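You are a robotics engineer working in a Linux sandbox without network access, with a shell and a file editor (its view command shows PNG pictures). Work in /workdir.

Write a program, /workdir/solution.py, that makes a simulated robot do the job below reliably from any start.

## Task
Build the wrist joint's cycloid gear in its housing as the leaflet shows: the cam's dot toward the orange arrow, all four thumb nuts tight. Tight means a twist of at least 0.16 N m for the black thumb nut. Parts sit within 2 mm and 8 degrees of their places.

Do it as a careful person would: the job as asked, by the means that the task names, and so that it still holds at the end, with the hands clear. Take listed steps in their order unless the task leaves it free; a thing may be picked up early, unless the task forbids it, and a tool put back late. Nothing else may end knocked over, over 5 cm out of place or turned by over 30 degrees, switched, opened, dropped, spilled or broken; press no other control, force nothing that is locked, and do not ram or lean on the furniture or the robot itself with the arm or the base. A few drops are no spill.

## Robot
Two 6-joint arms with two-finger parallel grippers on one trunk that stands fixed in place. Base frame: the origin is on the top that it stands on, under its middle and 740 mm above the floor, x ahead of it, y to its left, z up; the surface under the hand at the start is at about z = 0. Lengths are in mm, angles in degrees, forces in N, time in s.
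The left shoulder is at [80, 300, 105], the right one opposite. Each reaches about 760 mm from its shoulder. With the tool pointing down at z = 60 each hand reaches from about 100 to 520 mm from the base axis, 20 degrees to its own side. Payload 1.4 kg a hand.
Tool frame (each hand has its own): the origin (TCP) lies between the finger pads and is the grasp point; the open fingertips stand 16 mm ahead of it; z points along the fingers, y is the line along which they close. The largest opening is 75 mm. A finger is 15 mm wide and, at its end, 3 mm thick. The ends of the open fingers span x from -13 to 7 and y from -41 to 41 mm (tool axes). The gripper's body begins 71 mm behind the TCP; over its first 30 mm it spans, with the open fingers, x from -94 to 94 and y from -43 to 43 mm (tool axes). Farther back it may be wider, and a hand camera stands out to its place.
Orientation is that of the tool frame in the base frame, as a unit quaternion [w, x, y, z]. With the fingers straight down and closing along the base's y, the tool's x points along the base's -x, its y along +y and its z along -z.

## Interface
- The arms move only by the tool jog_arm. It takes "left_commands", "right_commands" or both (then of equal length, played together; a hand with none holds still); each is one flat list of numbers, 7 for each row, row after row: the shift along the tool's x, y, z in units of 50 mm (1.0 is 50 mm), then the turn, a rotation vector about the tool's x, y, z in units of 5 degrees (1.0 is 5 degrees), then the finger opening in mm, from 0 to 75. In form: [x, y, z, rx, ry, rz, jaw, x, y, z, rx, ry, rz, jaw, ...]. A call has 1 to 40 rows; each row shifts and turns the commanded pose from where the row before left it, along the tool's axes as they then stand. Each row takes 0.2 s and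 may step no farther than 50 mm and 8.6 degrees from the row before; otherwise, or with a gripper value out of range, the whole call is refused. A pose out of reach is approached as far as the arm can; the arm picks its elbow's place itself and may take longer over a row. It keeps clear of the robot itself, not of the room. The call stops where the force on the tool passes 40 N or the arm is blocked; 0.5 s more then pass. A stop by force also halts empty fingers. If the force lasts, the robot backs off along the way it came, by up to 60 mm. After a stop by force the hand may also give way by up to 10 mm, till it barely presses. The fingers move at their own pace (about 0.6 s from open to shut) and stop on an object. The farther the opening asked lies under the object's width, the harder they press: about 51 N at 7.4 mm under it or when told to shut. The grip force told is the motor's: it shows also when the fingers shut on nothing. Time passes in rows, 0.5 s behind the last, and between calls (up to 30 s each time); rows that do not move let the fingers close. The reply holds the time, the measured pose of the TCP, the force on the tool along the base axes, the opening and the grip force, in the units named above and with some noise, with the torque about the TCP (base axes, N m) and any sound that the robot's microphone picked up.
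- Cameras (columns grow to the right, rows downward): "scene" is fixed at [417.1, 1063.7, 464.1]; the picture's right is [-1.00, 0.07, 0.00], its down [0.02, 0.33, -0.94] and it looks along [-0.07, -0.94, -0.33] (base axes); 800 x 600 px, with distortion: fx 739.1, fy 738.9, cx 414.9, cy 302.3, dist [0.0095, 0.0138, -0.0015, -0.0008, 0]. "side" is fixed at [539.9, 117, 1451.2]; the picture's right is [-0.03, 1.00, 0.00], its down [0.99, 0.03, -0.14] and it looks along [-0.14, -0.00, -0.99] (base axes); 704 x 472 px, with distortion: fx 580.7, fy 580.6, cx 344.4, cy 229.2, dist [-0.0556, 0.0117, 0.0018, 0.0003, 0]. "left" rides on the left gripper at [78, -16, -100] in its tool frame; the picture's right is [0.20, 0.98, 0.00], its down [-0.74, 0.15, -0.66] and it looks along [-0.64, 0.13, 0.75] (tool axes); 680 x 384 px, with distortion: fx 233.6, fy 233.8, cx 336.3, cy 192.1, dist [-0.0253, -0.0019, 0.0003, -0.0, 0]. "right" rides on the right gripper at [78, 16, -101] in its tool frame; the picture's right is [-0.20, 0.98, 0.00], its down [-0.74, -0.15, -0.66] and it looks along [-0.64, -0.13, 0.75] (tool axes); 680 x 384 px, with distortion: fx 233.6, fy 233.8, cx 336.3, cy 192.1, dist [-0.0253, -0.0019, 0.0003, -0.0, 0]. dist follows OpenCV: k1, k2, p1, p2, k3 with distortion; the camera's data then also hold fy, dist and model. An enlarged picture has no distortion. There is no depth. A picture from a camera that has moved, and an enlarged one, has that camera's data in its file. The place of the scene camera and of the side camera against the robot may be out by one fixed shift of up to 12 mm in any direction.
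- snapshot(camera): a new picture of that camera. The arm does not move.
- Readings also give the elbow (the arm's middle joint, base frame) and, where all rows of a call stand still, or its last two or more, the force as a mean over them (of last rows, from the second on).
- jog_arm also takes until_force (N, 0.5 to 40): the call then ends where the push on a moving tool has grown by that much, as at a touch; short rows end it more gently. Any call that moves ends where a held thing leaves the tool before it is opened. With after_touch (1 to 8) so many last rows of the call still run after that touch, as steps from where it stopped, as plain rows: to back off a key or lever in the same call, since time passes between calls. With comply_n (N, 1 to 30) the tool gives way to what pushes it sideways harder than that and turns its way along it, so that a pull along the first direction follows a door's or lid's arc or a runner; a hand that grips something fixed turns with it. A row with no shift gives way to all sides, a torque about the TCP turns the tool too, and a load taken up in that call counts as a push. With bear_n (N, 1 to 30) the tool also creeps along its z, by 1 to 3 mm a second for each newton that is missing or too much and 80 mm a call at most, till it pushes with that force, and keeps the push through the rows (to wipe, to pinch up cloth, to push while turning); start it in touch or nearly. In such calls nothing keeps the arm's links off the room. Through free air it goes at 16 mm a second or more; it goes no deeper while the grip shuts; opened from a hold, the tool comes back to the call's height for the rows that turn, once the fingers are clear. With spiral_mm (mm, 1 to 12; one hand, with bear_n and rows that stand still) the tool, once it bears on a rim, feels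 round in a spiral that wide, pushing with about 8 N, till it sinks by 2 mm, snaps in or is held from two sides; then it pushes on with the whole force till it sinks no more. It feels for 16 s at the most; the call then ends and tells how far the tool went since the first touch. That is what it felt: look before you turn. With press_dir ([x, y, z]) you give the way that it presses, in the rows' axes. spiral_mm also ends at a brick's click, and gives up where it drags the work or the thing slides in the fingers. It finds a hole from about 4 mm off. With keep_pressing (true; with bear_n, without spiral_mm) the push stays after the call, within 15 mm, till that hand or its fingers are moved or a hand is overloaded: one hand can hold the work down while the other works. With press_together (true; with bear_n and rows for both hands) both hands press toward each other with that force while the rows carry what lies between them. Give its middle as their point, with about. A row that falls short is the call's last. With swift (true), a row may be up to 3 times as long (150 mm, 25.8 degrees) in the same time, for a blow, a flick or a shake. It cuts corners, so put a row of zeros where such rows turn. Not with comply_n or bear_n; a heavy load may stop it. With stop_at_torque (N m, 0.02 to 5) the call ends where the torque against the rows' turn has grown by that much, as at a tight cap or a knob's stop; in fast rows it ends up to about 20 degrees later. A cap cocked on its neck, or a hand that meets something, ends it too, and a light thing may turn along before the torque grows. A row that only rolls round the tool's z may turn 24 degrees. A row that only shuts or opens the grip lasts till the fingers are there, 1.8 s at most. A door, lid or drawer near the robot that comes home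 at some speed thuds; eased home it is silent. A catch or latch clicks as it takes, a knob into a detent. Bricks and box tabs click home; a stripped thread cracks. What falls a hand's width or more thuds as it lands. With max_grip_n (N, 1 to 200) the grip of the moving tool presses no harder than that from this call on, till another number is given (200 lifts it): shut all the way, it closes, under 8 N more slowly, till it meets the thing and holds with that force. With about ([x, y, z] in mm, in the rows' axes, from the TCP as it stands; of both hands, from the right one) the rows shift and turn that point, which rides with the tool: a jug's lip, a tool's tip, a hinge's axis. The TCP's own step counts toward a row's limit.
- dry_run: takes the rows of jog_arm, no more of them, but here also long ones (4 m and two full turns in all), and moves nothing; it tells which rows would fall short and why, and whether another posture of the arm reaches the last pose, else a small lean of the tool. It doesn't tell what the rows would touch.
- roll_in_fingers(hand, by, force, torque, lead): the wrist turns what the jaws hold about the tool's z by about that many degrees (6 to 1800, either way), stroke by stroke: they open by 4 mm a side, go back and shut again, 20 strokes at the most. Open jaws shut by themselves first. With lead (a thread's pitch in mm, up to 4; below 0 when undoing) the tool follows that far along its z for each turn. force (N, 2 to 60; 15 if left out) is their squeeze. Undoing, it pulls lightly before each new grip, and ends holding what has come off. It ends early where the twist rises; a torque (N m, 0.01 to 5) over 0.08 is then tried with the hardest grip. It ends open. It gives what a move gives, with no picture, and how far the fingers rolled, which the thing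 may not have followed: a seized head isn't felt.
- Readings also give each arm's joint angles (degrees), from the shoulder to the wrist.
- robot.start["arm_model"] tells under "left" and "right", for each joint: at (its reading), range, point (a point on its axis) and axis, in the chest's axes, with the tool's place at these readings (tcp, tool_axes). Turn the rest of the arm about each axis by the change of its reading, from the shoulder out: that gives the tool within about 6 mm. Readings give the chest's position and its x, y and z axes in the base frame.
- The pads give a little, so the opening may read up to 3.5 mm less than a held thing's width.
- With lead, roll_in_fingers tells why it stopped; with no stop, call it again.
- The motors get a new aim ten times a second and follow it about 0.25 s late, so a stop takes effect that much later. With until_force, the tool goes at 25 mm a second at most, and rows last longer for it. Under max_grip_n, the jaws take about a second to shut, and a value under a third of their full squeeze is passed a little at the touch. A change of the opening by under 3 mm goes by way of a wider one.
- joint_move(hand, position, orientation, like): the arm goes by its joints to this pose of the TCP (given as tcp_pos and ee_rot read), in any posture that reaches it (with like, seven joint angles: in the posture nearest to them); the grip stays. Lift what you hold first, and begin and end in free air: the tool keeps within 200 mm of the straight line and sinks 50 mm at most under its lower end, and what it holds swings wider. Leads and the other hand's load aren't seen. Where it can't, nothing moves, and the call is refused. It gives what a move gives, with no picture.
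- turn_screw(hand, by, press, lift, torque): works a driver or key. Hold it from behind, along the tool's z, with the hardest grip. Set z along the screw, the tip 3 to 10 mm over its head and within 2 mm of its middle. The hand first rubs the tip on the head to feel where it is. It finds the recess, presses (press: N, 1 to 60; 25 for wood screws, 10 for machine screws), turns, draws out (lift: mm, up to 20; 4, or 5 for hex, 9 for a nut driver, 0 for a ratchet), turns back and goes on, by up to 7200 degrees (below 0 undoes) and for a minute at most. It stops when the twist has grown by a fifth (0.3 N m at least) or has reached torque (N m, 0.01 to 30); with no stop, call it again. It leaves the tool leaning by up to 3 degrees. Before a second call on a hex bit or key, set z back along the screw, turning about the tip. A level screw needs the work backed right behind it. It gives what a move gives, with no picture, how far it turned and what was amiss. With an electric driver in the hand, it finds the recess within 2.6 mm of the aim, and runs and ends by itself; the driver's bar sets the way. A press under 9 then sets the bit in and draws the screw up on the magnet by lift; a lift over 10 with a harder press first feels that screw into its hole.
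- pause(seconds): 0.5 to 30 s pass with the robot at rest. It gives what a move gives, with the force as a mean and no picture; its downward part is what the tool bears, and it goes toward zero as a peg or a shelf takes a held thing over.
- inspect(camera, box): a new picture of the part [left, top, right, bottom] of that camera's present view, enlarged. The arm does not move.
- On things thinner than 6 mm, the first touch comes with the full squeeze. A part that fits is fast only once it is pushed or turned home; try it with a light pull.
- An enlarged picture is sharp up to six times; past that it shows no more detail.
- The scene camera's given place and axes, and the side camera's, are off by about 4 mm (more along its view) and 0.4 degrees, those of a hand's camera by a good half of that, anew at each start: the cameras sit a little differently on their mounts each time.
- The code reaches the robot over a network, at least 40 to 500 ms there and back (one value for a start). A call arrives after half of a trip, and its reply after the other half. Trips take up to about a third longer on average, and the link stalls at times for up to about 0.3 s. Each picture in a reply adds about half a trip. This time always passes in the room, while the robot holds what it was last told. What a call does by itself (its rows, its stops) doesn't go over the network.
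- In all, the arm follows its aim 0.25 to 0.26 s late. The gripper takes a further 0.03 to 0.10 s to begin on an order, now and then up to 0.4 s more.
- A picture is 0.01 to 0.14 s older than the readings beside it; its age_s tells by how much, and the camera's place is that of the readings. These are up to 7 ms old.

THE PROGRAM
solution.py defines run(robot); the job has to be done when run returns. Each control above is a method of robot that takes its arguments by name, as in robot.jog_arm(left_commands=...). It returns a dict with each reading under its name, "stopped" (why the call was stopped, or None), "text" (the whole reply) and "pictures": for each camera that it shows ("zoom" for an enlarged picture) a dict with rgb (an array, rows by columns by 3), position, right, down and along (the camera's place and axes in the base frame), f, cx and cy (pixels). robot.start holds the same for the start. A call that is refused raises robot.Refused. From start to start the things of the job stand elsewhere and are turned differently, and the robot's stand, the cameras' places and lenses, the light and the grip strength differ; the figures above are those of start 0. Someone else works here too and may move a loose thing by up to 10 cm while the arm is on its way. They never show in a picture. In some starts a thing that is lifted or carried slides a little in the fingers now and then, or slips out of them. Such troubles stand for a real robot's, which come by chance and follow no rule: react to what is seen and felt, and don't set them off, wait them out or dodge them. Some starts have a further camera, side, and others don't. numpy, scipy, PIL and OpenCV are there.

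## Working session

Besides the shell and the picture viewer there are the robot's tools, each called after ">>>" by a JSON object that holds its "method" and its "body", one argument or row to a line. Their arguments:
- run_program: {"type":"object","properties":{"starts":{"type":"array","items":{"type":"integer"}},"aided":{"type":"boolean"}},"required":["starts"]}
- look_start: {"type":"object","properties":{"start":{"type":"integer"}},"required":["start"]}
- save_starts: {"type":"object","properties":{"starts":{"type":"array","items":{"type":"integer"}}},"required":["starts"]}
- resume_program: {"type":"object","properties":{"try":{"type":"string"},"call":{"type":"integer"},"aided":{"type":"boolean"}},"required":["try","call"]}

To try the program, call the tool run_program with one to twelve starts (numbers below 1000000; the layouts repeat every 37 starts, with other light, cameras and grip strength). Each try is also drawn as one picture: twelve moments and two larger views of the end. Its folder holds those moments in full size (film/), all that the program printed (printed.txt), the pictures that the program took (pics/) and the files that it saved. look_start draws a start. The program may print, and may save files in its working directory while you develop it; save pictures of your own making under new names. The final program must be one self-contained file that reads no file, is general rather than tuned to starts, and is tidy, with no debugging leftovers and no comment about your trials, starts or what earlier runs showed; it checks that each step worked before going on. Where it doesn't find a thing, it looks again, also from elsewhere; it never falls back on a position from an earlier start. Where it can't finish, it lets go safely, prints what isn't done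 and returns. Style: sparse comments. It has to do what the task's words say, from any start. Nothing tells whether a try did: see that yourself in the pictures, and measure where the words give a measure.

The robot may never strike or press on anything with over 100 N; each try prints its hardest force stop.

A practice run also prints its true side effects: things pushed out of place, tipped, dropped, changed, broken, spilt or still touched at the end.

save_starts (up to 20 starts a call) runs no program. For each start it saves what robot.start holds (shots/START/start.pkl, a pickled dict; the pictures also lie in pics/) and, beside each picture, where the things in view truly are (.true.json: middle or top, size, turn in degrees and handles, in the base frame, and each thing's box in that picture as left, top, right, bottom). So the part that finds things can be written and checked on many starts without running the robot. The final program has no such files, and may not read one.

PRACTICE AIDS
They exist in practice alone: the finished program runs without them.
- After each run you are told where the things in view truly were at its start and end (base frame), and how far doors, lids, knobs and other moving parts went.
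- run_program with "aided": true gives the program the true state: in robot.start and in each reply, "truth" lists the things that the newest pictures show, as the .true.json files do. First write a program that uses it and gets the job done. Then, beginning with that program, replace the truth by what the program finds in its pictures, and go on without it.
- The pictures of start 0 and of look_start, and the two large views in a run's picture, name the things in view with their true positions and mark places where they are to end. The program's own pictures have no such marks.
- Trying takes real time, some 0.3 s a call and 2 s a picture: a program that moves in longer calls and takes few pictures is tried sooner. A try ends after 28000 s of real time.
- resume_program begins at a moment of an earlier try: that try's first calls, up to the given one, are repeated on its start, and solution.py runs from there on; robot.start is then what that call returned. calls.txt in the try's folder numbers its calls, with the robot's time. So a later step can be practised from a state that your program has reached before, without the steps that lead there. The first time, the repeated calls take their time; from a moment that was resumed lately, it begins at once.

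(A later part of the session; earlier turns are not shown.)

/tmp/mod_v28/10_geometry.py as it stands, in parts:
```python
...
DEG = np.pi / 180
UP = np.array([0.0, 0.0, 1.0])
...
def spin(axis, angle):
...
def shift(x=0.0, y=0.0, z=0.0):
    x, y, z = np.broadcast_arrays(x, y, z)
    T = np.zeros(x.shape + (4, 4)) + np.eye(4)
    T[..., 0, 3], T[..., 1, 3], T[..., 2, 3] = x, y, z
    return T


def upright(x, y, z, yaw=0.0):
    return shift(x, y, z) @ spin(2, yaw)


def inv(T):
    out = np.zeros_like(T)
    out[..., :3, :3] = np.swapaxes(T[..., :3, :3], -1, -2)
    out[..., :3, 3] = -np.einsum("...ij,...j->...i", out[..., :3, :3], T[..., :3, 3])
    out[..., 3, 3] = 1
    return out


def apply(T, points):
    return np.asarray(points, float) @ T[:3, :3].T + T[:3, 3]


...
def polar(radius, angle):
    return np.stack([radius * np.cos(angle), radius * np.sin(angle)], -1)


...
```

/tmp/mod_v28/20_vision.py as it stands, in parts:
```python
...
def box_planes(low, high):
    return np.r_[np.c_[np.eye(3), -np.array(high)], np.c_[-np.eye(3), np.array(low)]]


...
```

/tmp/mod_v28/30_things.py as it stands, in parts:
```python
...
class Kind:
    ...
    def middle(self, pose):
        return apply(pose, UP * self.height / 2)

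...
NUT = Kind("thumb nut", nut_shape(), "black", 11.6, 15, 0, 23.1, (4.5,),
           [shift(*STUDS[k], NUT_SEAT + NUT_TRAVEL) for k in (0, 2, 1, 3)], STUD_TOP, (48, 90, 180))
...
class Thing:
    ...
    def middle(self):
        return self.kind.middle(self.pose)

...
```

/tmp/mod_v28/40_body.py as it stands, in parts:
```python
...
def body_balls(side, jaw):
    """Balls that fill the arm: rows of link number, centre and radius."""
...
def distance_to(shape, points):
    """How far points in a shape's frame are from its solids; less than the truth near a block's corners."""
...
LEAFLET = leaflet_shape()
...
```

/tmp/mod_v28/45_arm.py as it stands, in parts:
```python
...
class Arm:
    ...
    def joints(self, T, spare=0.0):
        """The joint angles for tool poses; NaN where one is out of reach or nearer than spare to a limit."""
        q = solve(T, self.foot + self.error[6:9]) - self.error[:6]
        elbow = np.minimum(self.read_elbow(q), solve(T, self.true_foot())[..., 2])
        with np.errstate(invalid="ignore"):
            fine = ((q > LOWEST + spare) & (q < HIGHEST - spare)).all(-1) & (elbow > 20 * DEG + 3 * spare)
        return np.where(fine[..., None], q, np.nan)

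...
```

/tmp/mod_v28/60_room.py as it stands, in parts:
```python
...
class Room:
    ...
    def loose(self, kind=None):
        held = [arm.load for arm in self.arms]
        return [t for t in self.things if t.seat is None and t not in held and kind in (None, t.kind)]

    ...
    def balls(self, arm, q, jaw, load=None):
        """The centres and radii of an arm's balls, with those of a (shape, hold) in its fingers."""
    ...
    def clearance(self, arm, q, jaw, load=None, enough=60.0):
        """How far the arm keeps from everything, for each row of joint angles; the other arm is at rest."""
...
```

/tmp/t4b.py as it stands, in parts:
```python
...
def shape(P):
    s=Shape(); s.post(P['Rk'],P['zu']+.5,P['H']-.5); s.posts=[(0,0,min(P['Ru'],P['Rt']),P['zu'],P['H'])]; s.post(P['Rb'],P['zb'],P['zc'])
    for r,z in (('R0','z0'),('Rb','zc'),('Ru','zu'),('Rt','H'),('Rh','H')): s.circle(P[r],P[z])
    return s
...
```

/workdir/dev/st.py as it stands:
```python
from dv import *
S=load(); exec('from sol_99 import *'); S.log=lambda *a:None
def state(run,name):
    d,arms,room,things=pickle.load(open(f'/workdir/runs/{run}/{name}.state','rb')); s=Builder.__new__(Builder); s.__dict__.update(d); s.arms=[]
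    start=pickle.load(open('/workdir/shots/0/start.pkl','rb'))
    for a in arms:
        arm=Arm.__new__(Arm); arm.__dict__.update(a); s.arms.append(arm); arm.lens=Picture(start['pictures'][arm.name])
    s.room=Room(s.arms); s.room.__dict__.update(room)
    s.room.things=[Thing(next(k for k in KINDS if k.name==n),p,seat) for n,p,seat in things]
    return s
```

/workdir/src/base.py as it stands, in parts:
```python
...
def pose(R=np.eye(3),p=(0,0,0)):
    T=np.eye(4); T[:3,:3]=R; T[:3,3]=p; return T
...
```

```bash
cd /workdir && cat > /tmp/t11.py <<'EOF'
import sys; sys.path.insert(0,'/workdir/dev')
from st import *
s=state('027_start133','cover')
slope = np.array([0, np.sin(30 * DEG), np.cos(30 * DEG)])
LEAFLET.blocks=[np.r_[box_planes([-210, 0, -5], [210, 160, 260]), [[0, -slope[2], slope[1], -1.0],[0, slope[2], -slope[1], -5.0]]], box_planes([-210,0,-5],[210,175,4])]
t=max(s.room.loose(NUT),key=lambda t:t.pose[0,3]); arm=s.arms[1]; s.room.things=[x for x in s.room.things if x.seat is not None]
m=t.middle(); out=np.arctan2(*(m-arm.foot)[1::-1]); kind=t.kind
points = apply(t.pose, kind.shape.samples[:, :3])
heading, pitch, roll, bite = np.array(list(product(range(-12, 25, 2), range(55, 80, 3), range(45,117,5), (11,8, 5)))).T
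edges = points[(points @ np.c_[polar(0.3, out + heading * DEG), np.ones(len(heading))].T).argmax(0)]
tools = (upright(*edges.T, out + heading * DEG) @ spin(1, np.pi - pitch * DEG) @ upright(0, 0, bite - 16, roll * DEG)
                 @ shift(np.interp(abs(roll), (75, 90, 105), (-6, 0, 7)), np.sign(roll) * (3 + bite / 7)))
def cl(T):
    q=arm.joints(T,2.5*DEG); ok=np.nonzero(~np.isnan(q).any(1))[0]; c=np.full(len(T),-99.)
    if len(ok): c[ok]=np.concatenate([s.room.clearance(arm,q[k],0,enough=30) for k in np.array_split(ok,20) if len(k)])
    return c
c=np.minimum(cl(tools),cl(shift(z=10)@tools)); o=np.argsort(-c)[:60]
for k in o[:10]: print(heading[k],pitch[k],roll[k],bite[k],c[k].round(1))
for aside in (60,75,85,90,95,100,110):
  for length in (30,55,85):
    pull=np.r_[polar(-length,out+aside*DEG),0]
    cc=np.array([cl(shift(*pull*p+z*UP)@tools[o]) for p in np.linspace(0,1,8) for z in (0,10)]); k=cc.min(0).argmax(); j=o[k]
    print(aside,length,(heading[j],pitch[j],roll[j],bite[j]),cc[:,k].round(), cl(shift(*pull+42*UP)@tools[j:j+1]).round())
j=o[0]; q=arm.joints(tools[j:j+1]); cen,rad,link=s.room.balls(arm,q,0); L=apply(inv(s.room.leaflet),cen[0]); d=distance_to(LEAFLET,L)-rad; k=np.argsort(d)[:5]
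print('    ',[(body_balls(-1,0)[j].round().tolist(),L[j].round().tolist(),round(float(d[j]))) for j in k],'table',round((cen[0,:,2]-rad).min()))
EOF
python3 /tmp/t11.py | sed 's/np.int64//g'
```

```text
8 73 65 5 5.2
6 73 60 5 4.3
4 70 70 5 4.2
6 73 65 5 4.2
8 70 85 5 4.0
4 70 75 5 4.0
2 70 70 5 3.9
2 70 65 5 3.9
2 70 75 5 3.7
2 70 60 5 3.7
60 30 ((2), (70), (70), (8)) [ 1.  6.  4.  9.  8.  6.  8.  3.  5. -0.  2.  1.  3.  2.  4. -1.] [-11.]
60 55 ((-2), (67), (75), (5)) [ 2.  3.  6.  6.  6.  1.  0. -4.  0. -1. -2. -7. -8. -9. -5. -9.] [-19.]
60 85 ((2), (67), (85), (5)) [  3.   6.   5.   0.   1.  -1.  -5. -10.  -6. -11. -13. -16. -20. -21. -16. -11.] [4.]
75 30 ((2), (73), (60), (5)) [3. 4. 4. 7. 4. 7. 4. 4. 4. 2. 4. 2. 4. 5. 4. 3.] [-10.]
75 55 ((0), (73), (65), (5)) [ 2.  4.  5.  7.  5.  4.  4.  0.  5.  5.  5. -0. -0. -0.  5. -0.] [-12.]
75 85 ((-2), (70), (65), (5)) [  1.   2.   8.   7.   5.  -0.   7.   3.   0.  -1.   3.  -2.  -1.  -3.  -5. -10.] [-20.]
85 30 ((4), (73), (70), (5)) [3. 8. 4. 8. 4. 6. 4. 3. 4. 3. 4. 7. 4. 6. 4. 3.] [-4.]
85 55 ((0), (70), (65), (5)) [ 3.  3.  7.  9. 10.  5.  6.  4. 10.  7.  8.  3.  6.  6.  9.  4.] [-99.]
85 85 ((-2), (70), (65), (5)) [ 1.  2.  7.  9.  8.  3. 10.  7.  6.  4. 10.  5.  7.  6.  5. -0.] [-99.]
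90 30 ((2), (70), (75), (5)) [4. 7. 6. 8. 7. 6. 7. 4. 7. 4. 7. 8. 7. 7. 7. 5.] [-99.]
90 55 ((2), (73), (65), (5)) [ 3.  5.  5.  8.  5.  5.  5.  7.  5.  7.  5.  4.  5. 10.  5.  7.] [-99.]
90 85 ((8), (73), (65), (5)) [  5.   7. -99. -99. -99. -99. -99. -99. -99. -99. -99. -99. -99. -99. -99. -99.] [-99.]
95 30 ((4), (73), (70), (5)) [3. 8. 4. 8. 4. 7. 4. 5. 4. 5. 4. 9. 4. 9. 4. 7.] [-99.]
95 55 ((0), (73), (75), (5)) [ 1.  3.  2.  9.  2.  7.  2.  6.  2. 11.  2.  8.  2. 10.  2. 11.] [-99.]
95 85 ((8), (73), (65), (5)) [  5.   7. -99. -99. -99. -99. -99. -99. -99. -99. -99. -99. -99. -99. -99. -99.] [-99.]
100 30 ((2), (73), (70), (5)) [ 3.  5.  4.  9.  4.  9.  4.  7.  4.  6.  4.  8.  4. 12.  4. 11.] [-99.]
100 55 ((8), (73), (65), (5)) [  5.   7. -99. -99. -99. -99. -99. -99. -99. -99. -99. -99. -99. -99. -99. -99.] [-99.]
100 85 ((8), (73), (65), (5)) [  5.   7. -99. -99. -99. -99. -99. -99. -99. -99. -99. -99. -99. -99. -99. -99.] [-99.]
110 30 ((8), (73), (65), (5)) [  5.   7. -99. -99. -99. -99. -99. -99. -99. -99. -99. -99. -99. -99. -99. -99.] [-99.]
110 55 ((8), (73), (65), (5)) [  5.   7. -99. -99. -99. -99. -99. -99. -99. -99. -99. -99. -99. -99. -99. -99.] [-99.]
110 85 ((8), (73), (65), (5)) [  5.   7. -99. -99. -99. -99. -99. -99. -99. -99. -99. -99. -99. -99. -99. -99.] [-99.]
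     [([4.0, 0.0, 0.0, 0.0, 40.0], [256.0, -3.0, 89.0], 6), ([6.0, 86.0, 18.0, -109.0, 19.0], [156.0, 84.0, 35.0], 12), ([6.0, 20.0, 8.0, -112.0, 10.0], [217.0, 63.0, 54.0], 12), ([6.0, 0.0, 5.0, -112.0, 10.0], [235.0, 57.0, 60.0], 15), ([3.0, -55.0, 0.0, 74.0, 45.0], [266.0, 11.0, 142.0], 15)] table 5
```

```bash
cd /workdir && sed -n 1,135p mod/70_eyes.py
```

```text
# ---------------------------------------------------------------- getting about and looking

# Spots of the table in the housing's frame; a row of them runs close along each edge of its plate.
TABLE_CELLS = np.array([(x, y, -PLATE_HEIGHT) for x in range(-660, 661, 22) for y in range(-462, 353, 22)])


def cage(pose, radius, height):
    """Points round an upright cylinder."""
    return apply(pose, np.c_[np.tile(ring_of(8, radius), (2, 1)), np.repeat([0, height], 8)])


def tilted(pose, angle):
    return [pose @ spin(0, a * angle) @ spin(1, b * angle) for a in (0, -1, 1) for b in (0, -1, 1)]


def turned_like(pose, model, kind):
    """Of the poses that a part's symmetry makes the same, the one turned most like the model."""
    if kind in (ROLLER, BEARING) and pose[:3, 2] @ model[:3, 2] < 0:
        pose = pose @ shift(z=kind.height) @ spin(0, np.pi)
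    turn = yaw_of(inv(pose) @ model)
    return pose @ spin(2, turn - wrap(turn, 2 * np.pi / kind.folds) if kind.folds else turn)


def merit(fit):
    return fit.quality * fit.count / (fit.count + 15)


def best_fit(picture, shape, guesses, spread, reach, others=(), expected=None):
    fits = [refine([picture], shape, pose, spread, reach, others, expected) for _, pose in guesses]
    return max(fits, key=merit, default=Fit(np.eye(4)))


def toward_table(kind, pose, eye):
    """Slides a pose along the line of sight onto the table; only part of the way in a flat view."""
    ray = unit(kind.middle(pose) - eye)
    return shift(*-ray * kind.lowest(pose) * ray[2] / max(ray[2] ** 2, 0.2)) @ pose


def fit_resting(picture, kind, spot, tilt, span, others):
    """The best fit of a part that rests on the table at this tilt, up to span from the spot."""
    lying = 0 < tilt < np.pi
    turns = np.arange(0, 360 / kind.folds, 90 if lying else min(12, 130 / kind.radius)) if kind.folds else [0]
    poses = [kind.resting(spot, tilt, heading * DEG, turn * DEG)
             for heading in (range(0, 360, 15) if lying else [0]) for turn in turns]
    fits = [Fit(np.eye(4))]
    for _, pose in scan(picture, kind.shape, poses, span, others, size=50 + kind.radius * 1.5, keep=2)[:6 if lying else 4]:
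        pose = toward_table(kind, pose, picture.place[:3, 3])
        vertical = np.outer(pose[2, :3], pose[2, :3])
        sway = (0.06 if lying else 0.006) ** 2 * np.eye(3) + 0.02 * (vertical + np.outer(UP, UP))
        doubt = block_diag(sway, 64 * np.eye(3) - 60 * vertical)
        fits.append(refine([picture], kind.shape, pose, doubt, 1 + kind.radius / 25, others))
    fit = max(fits, key=merit)
    axis = fit.pose[:3, 2]
    level = kind.resting((0, 0), tilt, np.arctan2(axis[1], axis[0]) if lying else 0.0)
    level = level @ spin(2, yaw_of(inv(level) @ fit.pose))
    fit.pose = shift(*kind.middle(fit.pose) - kind.middle(level)) @ level
    return fit


def climb(picture, shape, guesses, span, others):
    """Improves guesses by trying ever smaller turns of them and steps along the line of sight."""
    for step in (1.0, 1.0, 0.6, 0.35):
        better = []
        for _, pose in guesses:
            toward = unit(pose[:3, 3] - picture.place[:3, 3])
            poses = [pose] + [shift(*toward * way * 9 * step) @ pose for way in (-1, 1)]
            poses += [pose @ spin(axis, way * 3 * DEG * step) for axis in range(3) for way in (-1, 1)]
            better.append(scan(picture, shape, poses, span * step, others, size=110 / step ** 0.6)[:1])
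        guesses = sum(better, [])
    return guesses


def fit_fallen(picture, kind, middle, span, others):
    """The best fit of a part that may lie in any way, with its middle up to span from the line of sight to a point."""
    step = 20 if kind.radius < 20 else 14
    most = {ROLLER: 90, BEARING: 90, DISC: 45, COVER: 45}.get(kind, 180)
    turns = np.arange(0, 360 / kind.folds, 90 if kind is CAM else 1000 / (kind.radius + 40)) if kind.folds else [0]
    poses = [upright(*middle, heading) @ spin(1, tilt) @ upright(0, 0, -kind.height / 2, turn * DEG - heading)
             for tilt in np.linspace(0, most, round(most / step) + 1) * DEG
             for heading in np.linspace(0, 2 * np.pi, int(360 * np.sin(tilt) / step) + 1, endpoint=False) for turn in turns]
    guesses = scan(picture, kind.shape, poses, span, others, size=50 + kind.radius)[:10]
    guesses = climb(picture, kind.shape, guesses, 2 + kind.radius / 8, others)
    return best_fit(picture, kind.shape, guesses, [0.15, 0.15, 0.15, 6, 6, 6], 1 + kind.radius / 25, others)


def well_seen(picture, kind, fit):
    return fit.count > 0.45 * len(kind.shape.edges(apply(inv(fit.pose), picture.place[:3, 3]))[0])


class Scout:
    """Moves the arms through free air, calibrates them and keeps the map of the room."""

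    def __init__(self, robot):
        self.arms = [Arm(robot, name) for name in ("left", "right")]
        self.room = Room(self.arms)
        self.rng = np.random.default_rng(0)
        self.cells = TABLE_CELLS
        self.looks = np.zeros(len(self.cells))
        self.bare = np.zeros(len(self.cells), bool)
        self.dismissed = []
        self.fallen = []

    def go(self, arm, q, berth=22.0):
        for other in self.arms:
            if other is not arm and abs(other.aimed() - other.rest).max() > DEG:
                other.move(self.room.route(other, other.rest, 25.0, self.rng))
        arm.move(self.room.route(arm, q, berth, self.rng))

    def viewpoints(self, arm, count, berth, lowest=100.0):
        """Random postures in free air with the camera looking down."""
        low, high = np.array([[-125, -45, 60, 35, -30, -110], [125, 60, 135, 84, 30, 110]]) * DEG
        q = self.rng.uniform(low, high, (count, 6))
        tools, cameras = arm.tool(q), arm.camera(q)
        fine = (tools[:, 2, 3] > lowest) & (tools[:, 2, 3] < 300) & (cameras[:, 2, 2] < -0.4) & (tools[:, 0, 3] > -30)
        fine[fine] = arm.strain(q[fine]) == 0
        return q[fine], lambda some: self.room.clearance(arm, some, 75, enough=berth + 1) >= berth

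    def in_view(self, arm, q, points, jaw=75, screens=()):
        """For each posture, which points the camera has in its picture, clear of the hand and the screens."""
        back, eyes = inv(arm.tool(q)), arm.camera(q)[:, :3, 3]
        local = points @ back[:, :3, :3].swapaxes(1, 2) + back[:, None, :3, 3]
        seen = apply(inv(arm.mount()), local)
        shown = arm.lens.inside(arm.lens.pixels(seen), 12) & (seen[..., 2] > 50)
        for shape, pose in [(hand_shape(jaw), np.eye(4))] + [arm.cargo()] * bool(arm.load):
            shown[shown] = ~shape.hides(apply(inv(pose), local[shown]), apply(inv(pose), arm.mount()[:3, 3]))
        for shape, pose in screens:
            eye, point = np.nonzero(shown)
            shown[shown] = ~shape.hides(apply(inv(pose), points)[point], apply(inv(pose), eyes)[eye])
        return shown

    def vantage(self, arm, tool, points, screens, share):
        """The nearest posture, with the tool turned as given, from which that share of the points shows."""
        steps = np.array([(0, 0, z) for z in (0, 35, 80)]
                         + [(*step, z) for far in (25, 50, 90) for step in ring_of(8, far) for z in (0, 35, 80)])
        steps = steps[np.argsort(norm(steps, axis=1))]
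```

```bash
cd /workdir && sed -n 320,440p mod/70_eyes.py
```

```text
            fit = fit_resting(picture, kind, spot, tilt * DEG, span, others)
            log("  ident", kind.name, tilt, fit.quality, fit.count, fit.pose[:3, 3], yaw_of(fit.pose) / DEG, show(kind.name + "_%d" % tilt, picture, (kind.shape, fit.pose, others)))  #dev
            if fit.quality - 0.04 * bool(tilt) > best[0] and well_seen(picture, kind, fit):
                if but or stands_out(picture, arm.tone, kind, fit.pose, others):
                    best = (fit.quality, kind, fit.pose)
        return best[1:]

    def notice(self, arm):
        """Takes a wide picture and brings the map up to date with it."""
        picture, room = arm.snapshot(), self.room
        arm.tone = table_tone(picture)
        masks = colours(picture, arm.tone)
        gear = [(HOUSING_BULK, room.housing)] + [(t.kind.shape, t.pose) for t in room.built(COVER) + room.built(FLANGE)]
        grid = pixel_grid(picture, 4)
        spots = picture.on_level(grid.reshape(-1, 2), 6)
        eye = picture.place[:3, 3]
        near = (norm(spots - eye, axis=1) < min(620, 3.2 * eye[2])) & (spots[:, 0] > -220)

        def unhidden_by(screens, margin):
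            mask = near.copy()
            mask[near] = unhidden(picture, spots[near], screens)
            mask = cv2.erode(mask.reshape(grid.shape[:2]).astype("u1"), np.ones((margin, margin), "u1"))
            return cv2.resize(mask, (picture.width, picture.height), interpolation=cv2.INTER_NEAREST) > 0

        def share(mask, points):
            uv = np.rint(picture.project(points)).astype(int)
            shown = picture.inside(uv, 4) & (apply(inv(picture.place), points)[..., 2] > 20)
            return shown & mask[uv[..., 1].clip(0, picture.height - 1), uv[..., 0].clip(0, picture.width - 1)]

        clear = unhidden_by(room.screens(arm, HOUSING, parts=False), 3)
        free, up_to_gear = clear & unhidden_by(gear, 3), clear & unhidden_by(gear, 1)
        self.looks += share(clear, self.cells + 8 * UP) & unhidden(picture, self.cells + 8 * UP, gear)
        self.bare |= share(free & masks["table"], self.cells[:, None] + np.c_[ring_of(4, 9), [0, 16, 0, 16]]).all(1)
        for thing in room.loose():
            kind = thing.kind
            points = np.vstack([cage(thing.pose, kind.radius * part, kind.height * 0.9) for part in (0.3, 0.6, 0.85)])
            if thing.on_table() and share(free & masks["table"], points).mean() > 0.85:
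                self.lose(thing)
        for colour in ("gold", "orange", "blue", "red", "black", "white"):
            kinds = [kind for kind in KINDS if kind.colour == colour and len(room.built(kind)) < len(kind.seats)]
            for centre, area, rim in patches(masks[colour] & (up_to_gear if colour in ("gold", "red") else free)):
                for kind in kinds[:1]:
                    spot = picture.on_level([centre], min(kind.height / 2, 9))[0]
                    ray = apply(inv(picture.place), spot)
                    size = area * ray[2] ** 3 / norm(ray) / picture.f ** 2 / (np.pi * kind.radius ** 2)
                    if 0.07 < size < 3.5 and (masks["table"] & rim).sum() > 0.4 * (free & rim).sum():
                        self.examine(arm, kinds, spot)

    def examine(self, arm, kinds, spot):
        """Looks closely at a patch of colour, unless it is a known part or has twice turned out to be none."""
        colour = kinds[0].colour
        known = any(norm((t.middle() - spot)[:2]) < t.kind.radius * 0.9 + 7 for t in self.room.loose())
        if known or sum(c == colour and norm(s - spot) < 20 for c, s in self.dismissed) > 1:
            return
        kind, pose = self.identify(arm, kinds, spot, 8 + kinds[0].radius * 0.6)
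        log("blob", colour, spot, kind and kind.name)  #dev
        if kind:
            self.enter(kind, pose)
        else:
            self.dismissed.append((colour, spot))

    def enter(self, kind, pose):
        """Puts a part on the map, in the stead of any that was thought to be there."""
        room, new = self.room, Thing(kind, shift(z=-kind.lowest(pose)) @ pose)
        for thing in room.loose():
            if norm((thing.middle() - new.middle())[:2]) < max(kind.radius, thing.kind.radius) * 0.65 + 8:
                room.things.remove(thing)
                if thing.kind is kind:
                    thing.pose, new = turned_like(new.pose, thing.pose, kind), thing
        room.things.append(new)

    def lose(self, thing):
        """Takes a part off the map, and with it what was known of the table round it."""
        log("LOST", thing.kind.name, thing.pose[:3, 3])  #dev
        self.room.things.remove(thing)
        if not thing.on_table() and norm((thing.middle() - self.room.housing[:3, 3])[:2]) < 150:
            self.fallen.append(thing.kind)
        away = norm((self.cells - thing.middle())[:, :2], axis=1)
        self.looks[away < 260] = self.looks[away < 260].clip(None, 0)
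        self.looks[away < 130] = -1
        self.bare[away < 260] = False
        self.dismissed = [(colour, spot) for colour, spot in self.dismissed if colour != thing.kind.colour]

    def missing(self):
        return [kind for kind in KINDS if sum(t.kind is kind for t in self.room.things) < len(kind.seats)]

    def survey(self, done, views):
        """Looks over the table from new places till done() holds."""
        room = self.room
        screens = [(HOUSING_BULK, room.housing)] + [f[:2] for f in room.fixtures()]
        screens += [(t.kind.shape, t.pose) for t in room.built(COVER)]
        worth = np.exp(-((TABLE_CELLS[:, :2] / (520, 330)) ** 4).sum(1)) * (1 + 4 * (abs(TABLE_CELLS[:, :2]).max(1) < 90))
        worth *= np.min([norm(self.cells - arm.foot, axis=1) for arm in self.arms], 0) < 780
        for shape, pose in screens:
            worth[distance_to(shape, apply(inv(pose), self.cells + UP)) < 0] = 0
        for _ in range(views):
            if done():
                return
            wanted = worth * 0.15 ** self.looks
            cells, counts = np.unique(self.rng.choice(len(wanted), 250, p=wanted / wanted.sum()), return_counts=True)
            points, options = self.cells[cells] + 8 * UP, []
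            for arm in self.arms:
                q, clear = self.viewpoints(arm, 2500, 26.0)
                eyes = arm.camera(q)[:, :3, 3]
                near = norm(points - eyes[:, None], axis=-1) < 2.6 * eyes[:, 2:].clip(0, 210)
                gain = (near & self.in_view(arm, q, points, 75, screens)) @ counts / (4 + norm(q - arm.q, axis=1))
                order = np.argsort(-gain)[:60]
                options += [(gain[k], arm, q[k]) for k in order[clear(q[order])][:1]]
            _, arm, q = max(options, key=lambda option: option[0], default=(0, arm, arm.rest))
            try:
                self.go(arm, q)
            except Trouble:
                continue
            self.notice(arm)
            log("survey", arm.name, q / DEG, [k.name for k in self.missing()])  #dev
```

```bash
cd /workdir && sed -n 135,262p mod/70_eyes.py
```

```text
        steps = steps[np.argsort(norm(steps, axis=1))]
        best = (-np.inf, arm.joints(tool))
        for step, q in zip(steps, arm.joints(shift(*steps.T) @ tool, 2 * DEG)):
            score = share - 0.002 * norm(step)
            if score <= best[0]:
                break
            if np.isnan(q).any() or (step.any() and self.room.clearance(arm, q, arm.jaw, arm.cargo())[0] < 7):
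                continue
            score -= max(share - self.in_view(arm, q[None], points, arm.jaw, screens).mean(), 0)
            score -= 0.1 * max(arm.strain(q) - arm.strain(best[1]), 0)
            best = max(best, (score, q), key=lambda option: option[0])
        return best[1]

    def take_outlook(self, points, screens, spent=()):
        """Brings the arm that has the best close view of points near the housing there; spent are places to avoid."""
        options = []
        for arm in self.arms:
            q, clear = self.viewpoints(arm, 9000, 22.0)
            q = q[norm(arm.camera(q)[:, :3, 3] - points.mean(0), axis=1) < 340]
            eyes = arm.camera(q)[:, :3, 3]
            score = 8 * self.in_view(arm, q, points, arm.jaw, screens).mean(1) - 0.3 * norm(q - arm.q, axis=1)
            score += 3 * self.in_view(arm, q, cage(self.room.housing, 60, 30), arm.jaw).mean(1)
            rays = eyes - points.mean(0)
            score += 2 * unit(rays)[:, 2] - norm(rays, axis=1) / 90
            for eye in spent:
                score -= 4 * np.exp(-(norm(eyes - eye, axis=1) / 110) ** 2)
            order = np.argsort(-score)[:80]
            options += [(score[k], arm, q[k]) for k in order[clear(q[order])][:1]] if len(q) else []
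        if not options:
            raise Trouble("there is no view of the housing")
        _, arm, q = max(options, key=lambda option: option[0])
        self.go(arm, q)
        return arm

    # ---- the housing

    def fit_housing(self, arm, guess, span):
        """Finds the housing in an enlarged picture, up to span from the guess."""
        picture = arm.zoom(cage(guess @ shift(z=-12), 85 + 0.6 * span, 62))
        toward = unit(guess[:3, 3] - picture.place[:3, 3])
        others = POLE + [(t.kind.shape, t.pose) for t in self.room.built()]
        poses = [guess]
        if span > 20:
            poses = [shift(*toward * far) @ pose @ spin(2, yaw * DEG)
                     for far in (0, -14, 14, -28, 28) for pose in tilted(guess, 5 * DEG) for yaw in (0, -5, 5)]
        guesses = climb(picture, HOUSING, scan(picture, HOUSING, poses, span, others)[:4], 8, others)
        fit = best_fit(picture, HOUSING, guesses, [0.1, 0.1, 0.1, 30, 30, 30], 3, others)
        log("housing", arm.name, fit.quality, fit.count, step_of(inv(guess) @ fit.pose) / [DEG, DEG, DEG, 1, 1, 1], show("housing", picture, (HOUSING, fit.pose, others)))  #dev
        return fit if fit.quality > 0.55 and fit.count > 200 else None

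    def find_housing(self):
        for inward, lean in ((20, 0), (40, 0), (5, 0), (30, 15), (55, 10)):
            for arm in self.arms[::-1]:
                self.go(arm, READY + np.array([-inward * arm.side, 0, 0, -lean, 0, 0]) * DEG)
                for _, guess in housing_guesses(arm.snapshot())[:2]:
                    fit = self.fit_housing(arm, guess, 35)
                    if fit and norm(apply(fit.pose, [51.5, 0, 0]) - apply(guess, [51.5, 0, 0])) < 75:
                        self.room.housing = upright(*fit.pose[:2, 3], PLATE_HEIGHT, yaw_of(fit.pose))
                        self.take_in(arm, fit)
                        return arm
        raise Trouble("the housing was not found")

    def look_at_housing(self, arm, guess, doubt=1.0):
        """Where the housing shows from here; that takes up what the calibration leaves."""
        closed = bool(self.room.built(COVER))
        shape = CLOSED_HOUSING if closed else HOUSING
        others = [(t.kind.shape, t.pose) for t in self.room.built() if t.kind is NUT or not closed]
        if arm.load:
            others.append((arm.load.kind.shape, arm.held_pose()))
        picture = arm.zoom(cage(guess @ shift(z=-12), 80, 62))
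        guesses = scan(picture, shape, [guess], 5 * doubt, others, size=200) + [(0, guess)]
        fit = best_fit(picture, shape, guesses, np.array([0.008, 0.008, 0.008, 2, 2, 2]) * doubt, 1.5, others, guess)
        log("  look", fit.quality, fit.count, step_of(inv(guess) @ fit.pose) / [DEG, DEG, DEG, 1, 1, 1], show("look", picture, (shape, fit.pose, others)))  #dev
        return fit.pose if fit.quality > 0.55 and fit.count > 30 else guess

    def take_in(self, arm, fit):
        """Learns from a sighting, then moves the room's frame so that the arms' feet are where they belong."""
        arm.learn(fit, self.room.housing)
        known = [a for a in self.arms if a.sightings]
        for _ in range(3):
            rows, gaps = [], []
            for a in known:
                x, y, _ = a.true_foot()
                rows += [[1, 0, -y], [0, 1, x], [0, 0, 300]]
                gaps += [x - a.foot[0], y - a.foot[1], 300 * a.error[0]]
            x, y, yaw = -np.linalg.lstsq(np.array(rows), np.array(gaps), rcond=None)[0]
            self.room.housing = upright(x, y, 0, yaw) @ self.room.housing
            for a in known:
                a.error[6:9] = apply(upright(x, y, 0, yaw), a.foot + a.error[6:9]) - a.foot
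                a.error[0] += yaw
                a.calibrate(self.room.housing)

    def find_fingertips(self, arm):
        tool = arm.tool()
        picture = arm.zoom(apply(tool, [(x, y, z) for x, z in ((16, 20), (-30, -12)) for y in (-52, 52)]))
        picture.hand = None
        guesses = scan(picture, FINGERTIPS, [tool @ shift(z=z) for z in (0, -3, 3)], 8, size=300)
        fit = best_fit(picture, FINGERTIPS, guesses, [0.006, 0.006, 0.006, 2.5, 2.5, 2.5], 1.2, expected=tool)
        log("tips", arm.name, fit.quality, (inv(tool) @ fit.pose)[:3, 3], show("tips", picture, (FINGERTIPS, fit.pose)))  #dev
        if fit.quality > 0.75:
            arm.fingertips = (inv(picture.place) @ fit.pose)[:3, 3]

    def telling_view(self, arm):
        """The posture from which a look at the housing tells most about the arm's errors."""
        housing = self.room.housing
        q, clear = self.viewpoints(arm, 12000, 35.0 if len(arm.sightings) > 2 else 50.0, 125.0)
        eyes = arm.camera(q)[:, :3, 3] - housing[:3, 3]
        q = q[(norm(eyes, axis=1) < 430) & (unit(eyes)[:, 2] > 0.45)]
        q = q[self.in_view(arm, q, cage(housing, 72, 25)).mean(1) > 0.85][:250]
        q = q[clear(q)] if len(q) else q
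        if len(q) == 0:
            raise Trouble(f"the {arm.name} camera has no view of the housing")
        seen = inv(arm.camera(q)) @ housing
        J = []
        for step in np.diag(arm.DOUBT):
            gaps = inv(housing) @ arm.camera(q, arm.error + 0.01 * step) @ seen
            J.append(np.c_[Rotation.from_matrix(gaps[:, :3, :3]).as_rotvec() / (0.2 * DEG), gaps[:, :3, 3] / 0.7] * 100)
        J = np.stack(J, -1)
        gain = np.linalg.slogdet(arm.certainty + J.swapaxes(1, 2) @ J)[1] * bool(arm.sightings)
        return q[(gain - 0.5 * norm(q - arm.q, axis=1) + self.rng.normal(0, 0.1, len(q))).argmax()]

    def calibrate(self, arm):
        """Gives the wide pictures taken on the way, each with the joint angles it was taken at."""
        views = []
        for _ in range(14):
            if len(arm.sightings) >= 6:
                log("calib", arm.name, arm.error[:6] / DEG, arm.error[6:9], arm.error[9:12] / DEG, arm.error[12:], "chi", arm.chi)  #dev
                return views
```

```bash
cd /workdir && grep -hE -B12 "  hook" runs/028_start143/log.txt runs/028_start139/log.txt runs/028_start132/log.txt | grep -E -A1 "sight " | cut -c1-220 | head -24; grep -E "no free way|out of reach" -B3 runs/027_start115/log.txt runs/028_start14[34]/log.txt | cut -c1-260 | head -40
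```

```text
 878.3  190 sight thumb nut right  q [   9.49   70.48   41.71   -0.28  -28.7  -102.28] moved [ 0.    0.    0.   -3.91  1.39  0.11] lag [-0.03  1.87 -3.    1.24 -0.53  0.07]
 882.2  190     steer [ -1.35   2.99 -27.41] -> [-0.92 -0.94 -8.16] lag [ 0.12  1.15 -1.47  0.33 -0.15 -0.02] [-0.2  0.1  0.5]
--
 911.5  202 sight thumb nut right  q [   9.08   65.94   48.56    0.51  -28.23 -103.63] moved [ 0.    0.    0.   -1.21  3.46 -0.16] lag [ 0.05  1.42 -2.59  1.44 -0.13 -0.06]
 915.0  202     steer [  1.41   4.89 -26.15] -> [-0.82 -0.3  -2.07] lag [ 0.06  1.42 -2.04  1.   -0.15 -0.06] [ 0.1 -0.8  1.4]
--
 940.0  212 sight thumb nut right  q [   7.92   61.47   54.28    3.76  -31.29 -107.57] moved [ 0.    0.    0.   -1.07  1.7  -0.4 ] lag [-0.13  1.85 -3.45  2.05 -0.51 -0.43]
 943.5  212     steer [  3.06   2.14 -26.13] -> [ -2.78  -1.09 -11.1 ] lag [-0.07  1.3  -2.1   0.99 -0.51 -0.38] [-1.8  0.7  0.2]
--
 972.8  220 sight thumb nut right  q [ 5.32 60.16 52.51  8.44 -8.08 84.45] moved [ 0.    0.    0.   -3.34  1.05 -0.69] lag [ 0.24  1.49 -2.41  1.14  0.04  0.06]
 975.0  220     steer [ -0.47   4.14 -27.38] -> [ 0.16  0.31 -2.37] lag [ 0.23  1.08 -1.55  0.81  0.12  0.05] [-1.3  0.1  0.3]
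--
 606.1  133 sight bearing right  q [  9.97  68.25  40.51  11.39 -14.69 -98.77] moved [ 0.    0.    0.   -1.73 -0.77  0.52] lag [ 0.02  0.3  -0.15 -0.05  0.   -0.09]
 608.6  133     steer [ -1.51  -0.51 -25.8 ] -> [0.07 1.38 0.78] lag [-0.13  0.32 -0.13  0.14 -0.15 -0.45] [0.4 0.7 0.4]
--
 626.4  138 sight bearing right  q [  9.39  64.14  46.59  12.49 -14.52 -99.71] moved [ 0.    0.   -0.    2.67  7.55  0.27] lag [ 0.29  0.28 -0.65  0.44  0.38  0.24]
 628.8  138     steer [  2.76  10.09 -23.68] -> [1.08 1.47 2.82] lag [ 0.16  0.03  0.35 -0.13  0.26  0.17] [1.5 1.1 0. ]
--
 660.7  148 sight bearing right  q [ 5.27 61.23 49.14 14.25 -0.88 88.77] moved [ 0.    0.    0.   -0.04  1.79  1.73] lag [-0.03  0.05  0.68 -0.01  0.01  0.24]
 662.9  148     steer [ -1.88   1.29 -28.04] -> [-0.35 -0.64 -1.56] lag [ 0.09 -0.12  0.84 -0.29  0.31  0.08] [-3.8 -0.7  0.7]
--
 815.6  184 sight thumb nut right  q [  4.37  63.81  50.61   3.66  -8.26 -93.43] moved [ 0.    0.    0.   -0.8   1.81 -1.27] lag [-0.08 -0.06  0.82 -0.83 -0.32 -0.08]
 819.2  184     steer [ -1.3    1.76 -28.01] -> [ 0.23 -3.73  2.75] lag [ 0.26  0.26  0.56 -0.61 -0.12 -0.03] [ 4.7  0.2 -1. ]
--
runs/027_start115/log.txt- 954.3  199   misfit thumb nut 0.98 84 301
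runs/027_start115/log.txt- 954.3  199 SITS thumb nut [ 1.26  1.07 -0.   -0.37 -0.32 -0.18]
runs/027_start115/log.txt- 954.3  199 PLAN thumb nut 2 2.8 True 10.0
runs/027_start115/log.txt: 954.3  204 TROUBLE no free way for the right arm
runs/027_start115/log.txt- 954.3  204 PLAN thumb nut 2 4.57 True 10.0
runs/027_start115/log.txt: 954.3  209 TROUBLE no free way for the right arm
runs/027_start115/log.txt- 954.3  209 PLAN thumb nut 2 5.32 True 10.0
runs/027_start115/log.txt: 954.3  214 TROUBLE no free way for the right arm
--
runs/028_start143/log.txt-1943.0  265     turn 22 [ 0.24 -0.25  0.11] 21.7 [-1.72 -1.65 -1.25] [ 0.21  0.74  0.04  0.01 -0.16  1.42]
runs/028_start143/log.txt-1944.2  265     turn 24 [0.01 0.2  0.4 ] 21.7 [-1.14 -1.34 -1.61] [-0.07  1.01 -0.19  0.34 -0.49  1.96]
runs/028_start143/log.txt-1945.0  265     turn 25 [-0.07  0.08  0.36] 21.6 [-1.38 -1.2  -1.66] [-0.06  0.97 -0.12  0.37 -0.57  2.55]
runs/028_start143/log.txt:1946.2  265   ! right hand out of reach, approached as far as the arm can: row 1 (row 1: the arm can't take that pose from this posture; short by 0.0 mm and 3.0 degrees)
runs/028_start143/log.txt-1947.0  265 ANEW [ 0.04  0.11 -0.41  0.31  0.    0.04]
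runs/028_start143/log.txt:1947.0  265 TROUBLE the right arm was stopped: out of reach
--
runs/028_start144/log.txt-1346.5  183     turn 21 [-0.04 -0.1   0.22] 22.0 [0.25 0.29 0.75] [-0.24  0.46 -0.03  0.39 -0.03  1.98]
runs/028_start144/log.txt-1347.4  183     turn 22 [-0.09  0.02  0.3 ] 22.0 [0.35 0.34 0.74] [-0.16  0.66 -0.29  0.76  0.16  2.44]
runs/028_start144/log.txt-1348.2  183     turn 23 [0.05 0.17 0.48] 22.0 [0.6  0.42 0.66] [-0.36  0.87 -0.49  1.04 -0.21  2.5 ]
runs/028_start144/log.txt:1349.7  183   ! left hand out of reach, approached as far as the arm can: row 1 (row 1: the arm can't take that pose from this posture; short by 0.0 mm and 3.0 degrees)
runs/028_start144/log.txt-1350.5  183 ANEW [ 0.    0.05 -0.29  0.24  0.01  0.1 ]
runs/028_start144/log.txt:1350.5  183 TROUBLE the left arm was stopped: out of reach
```

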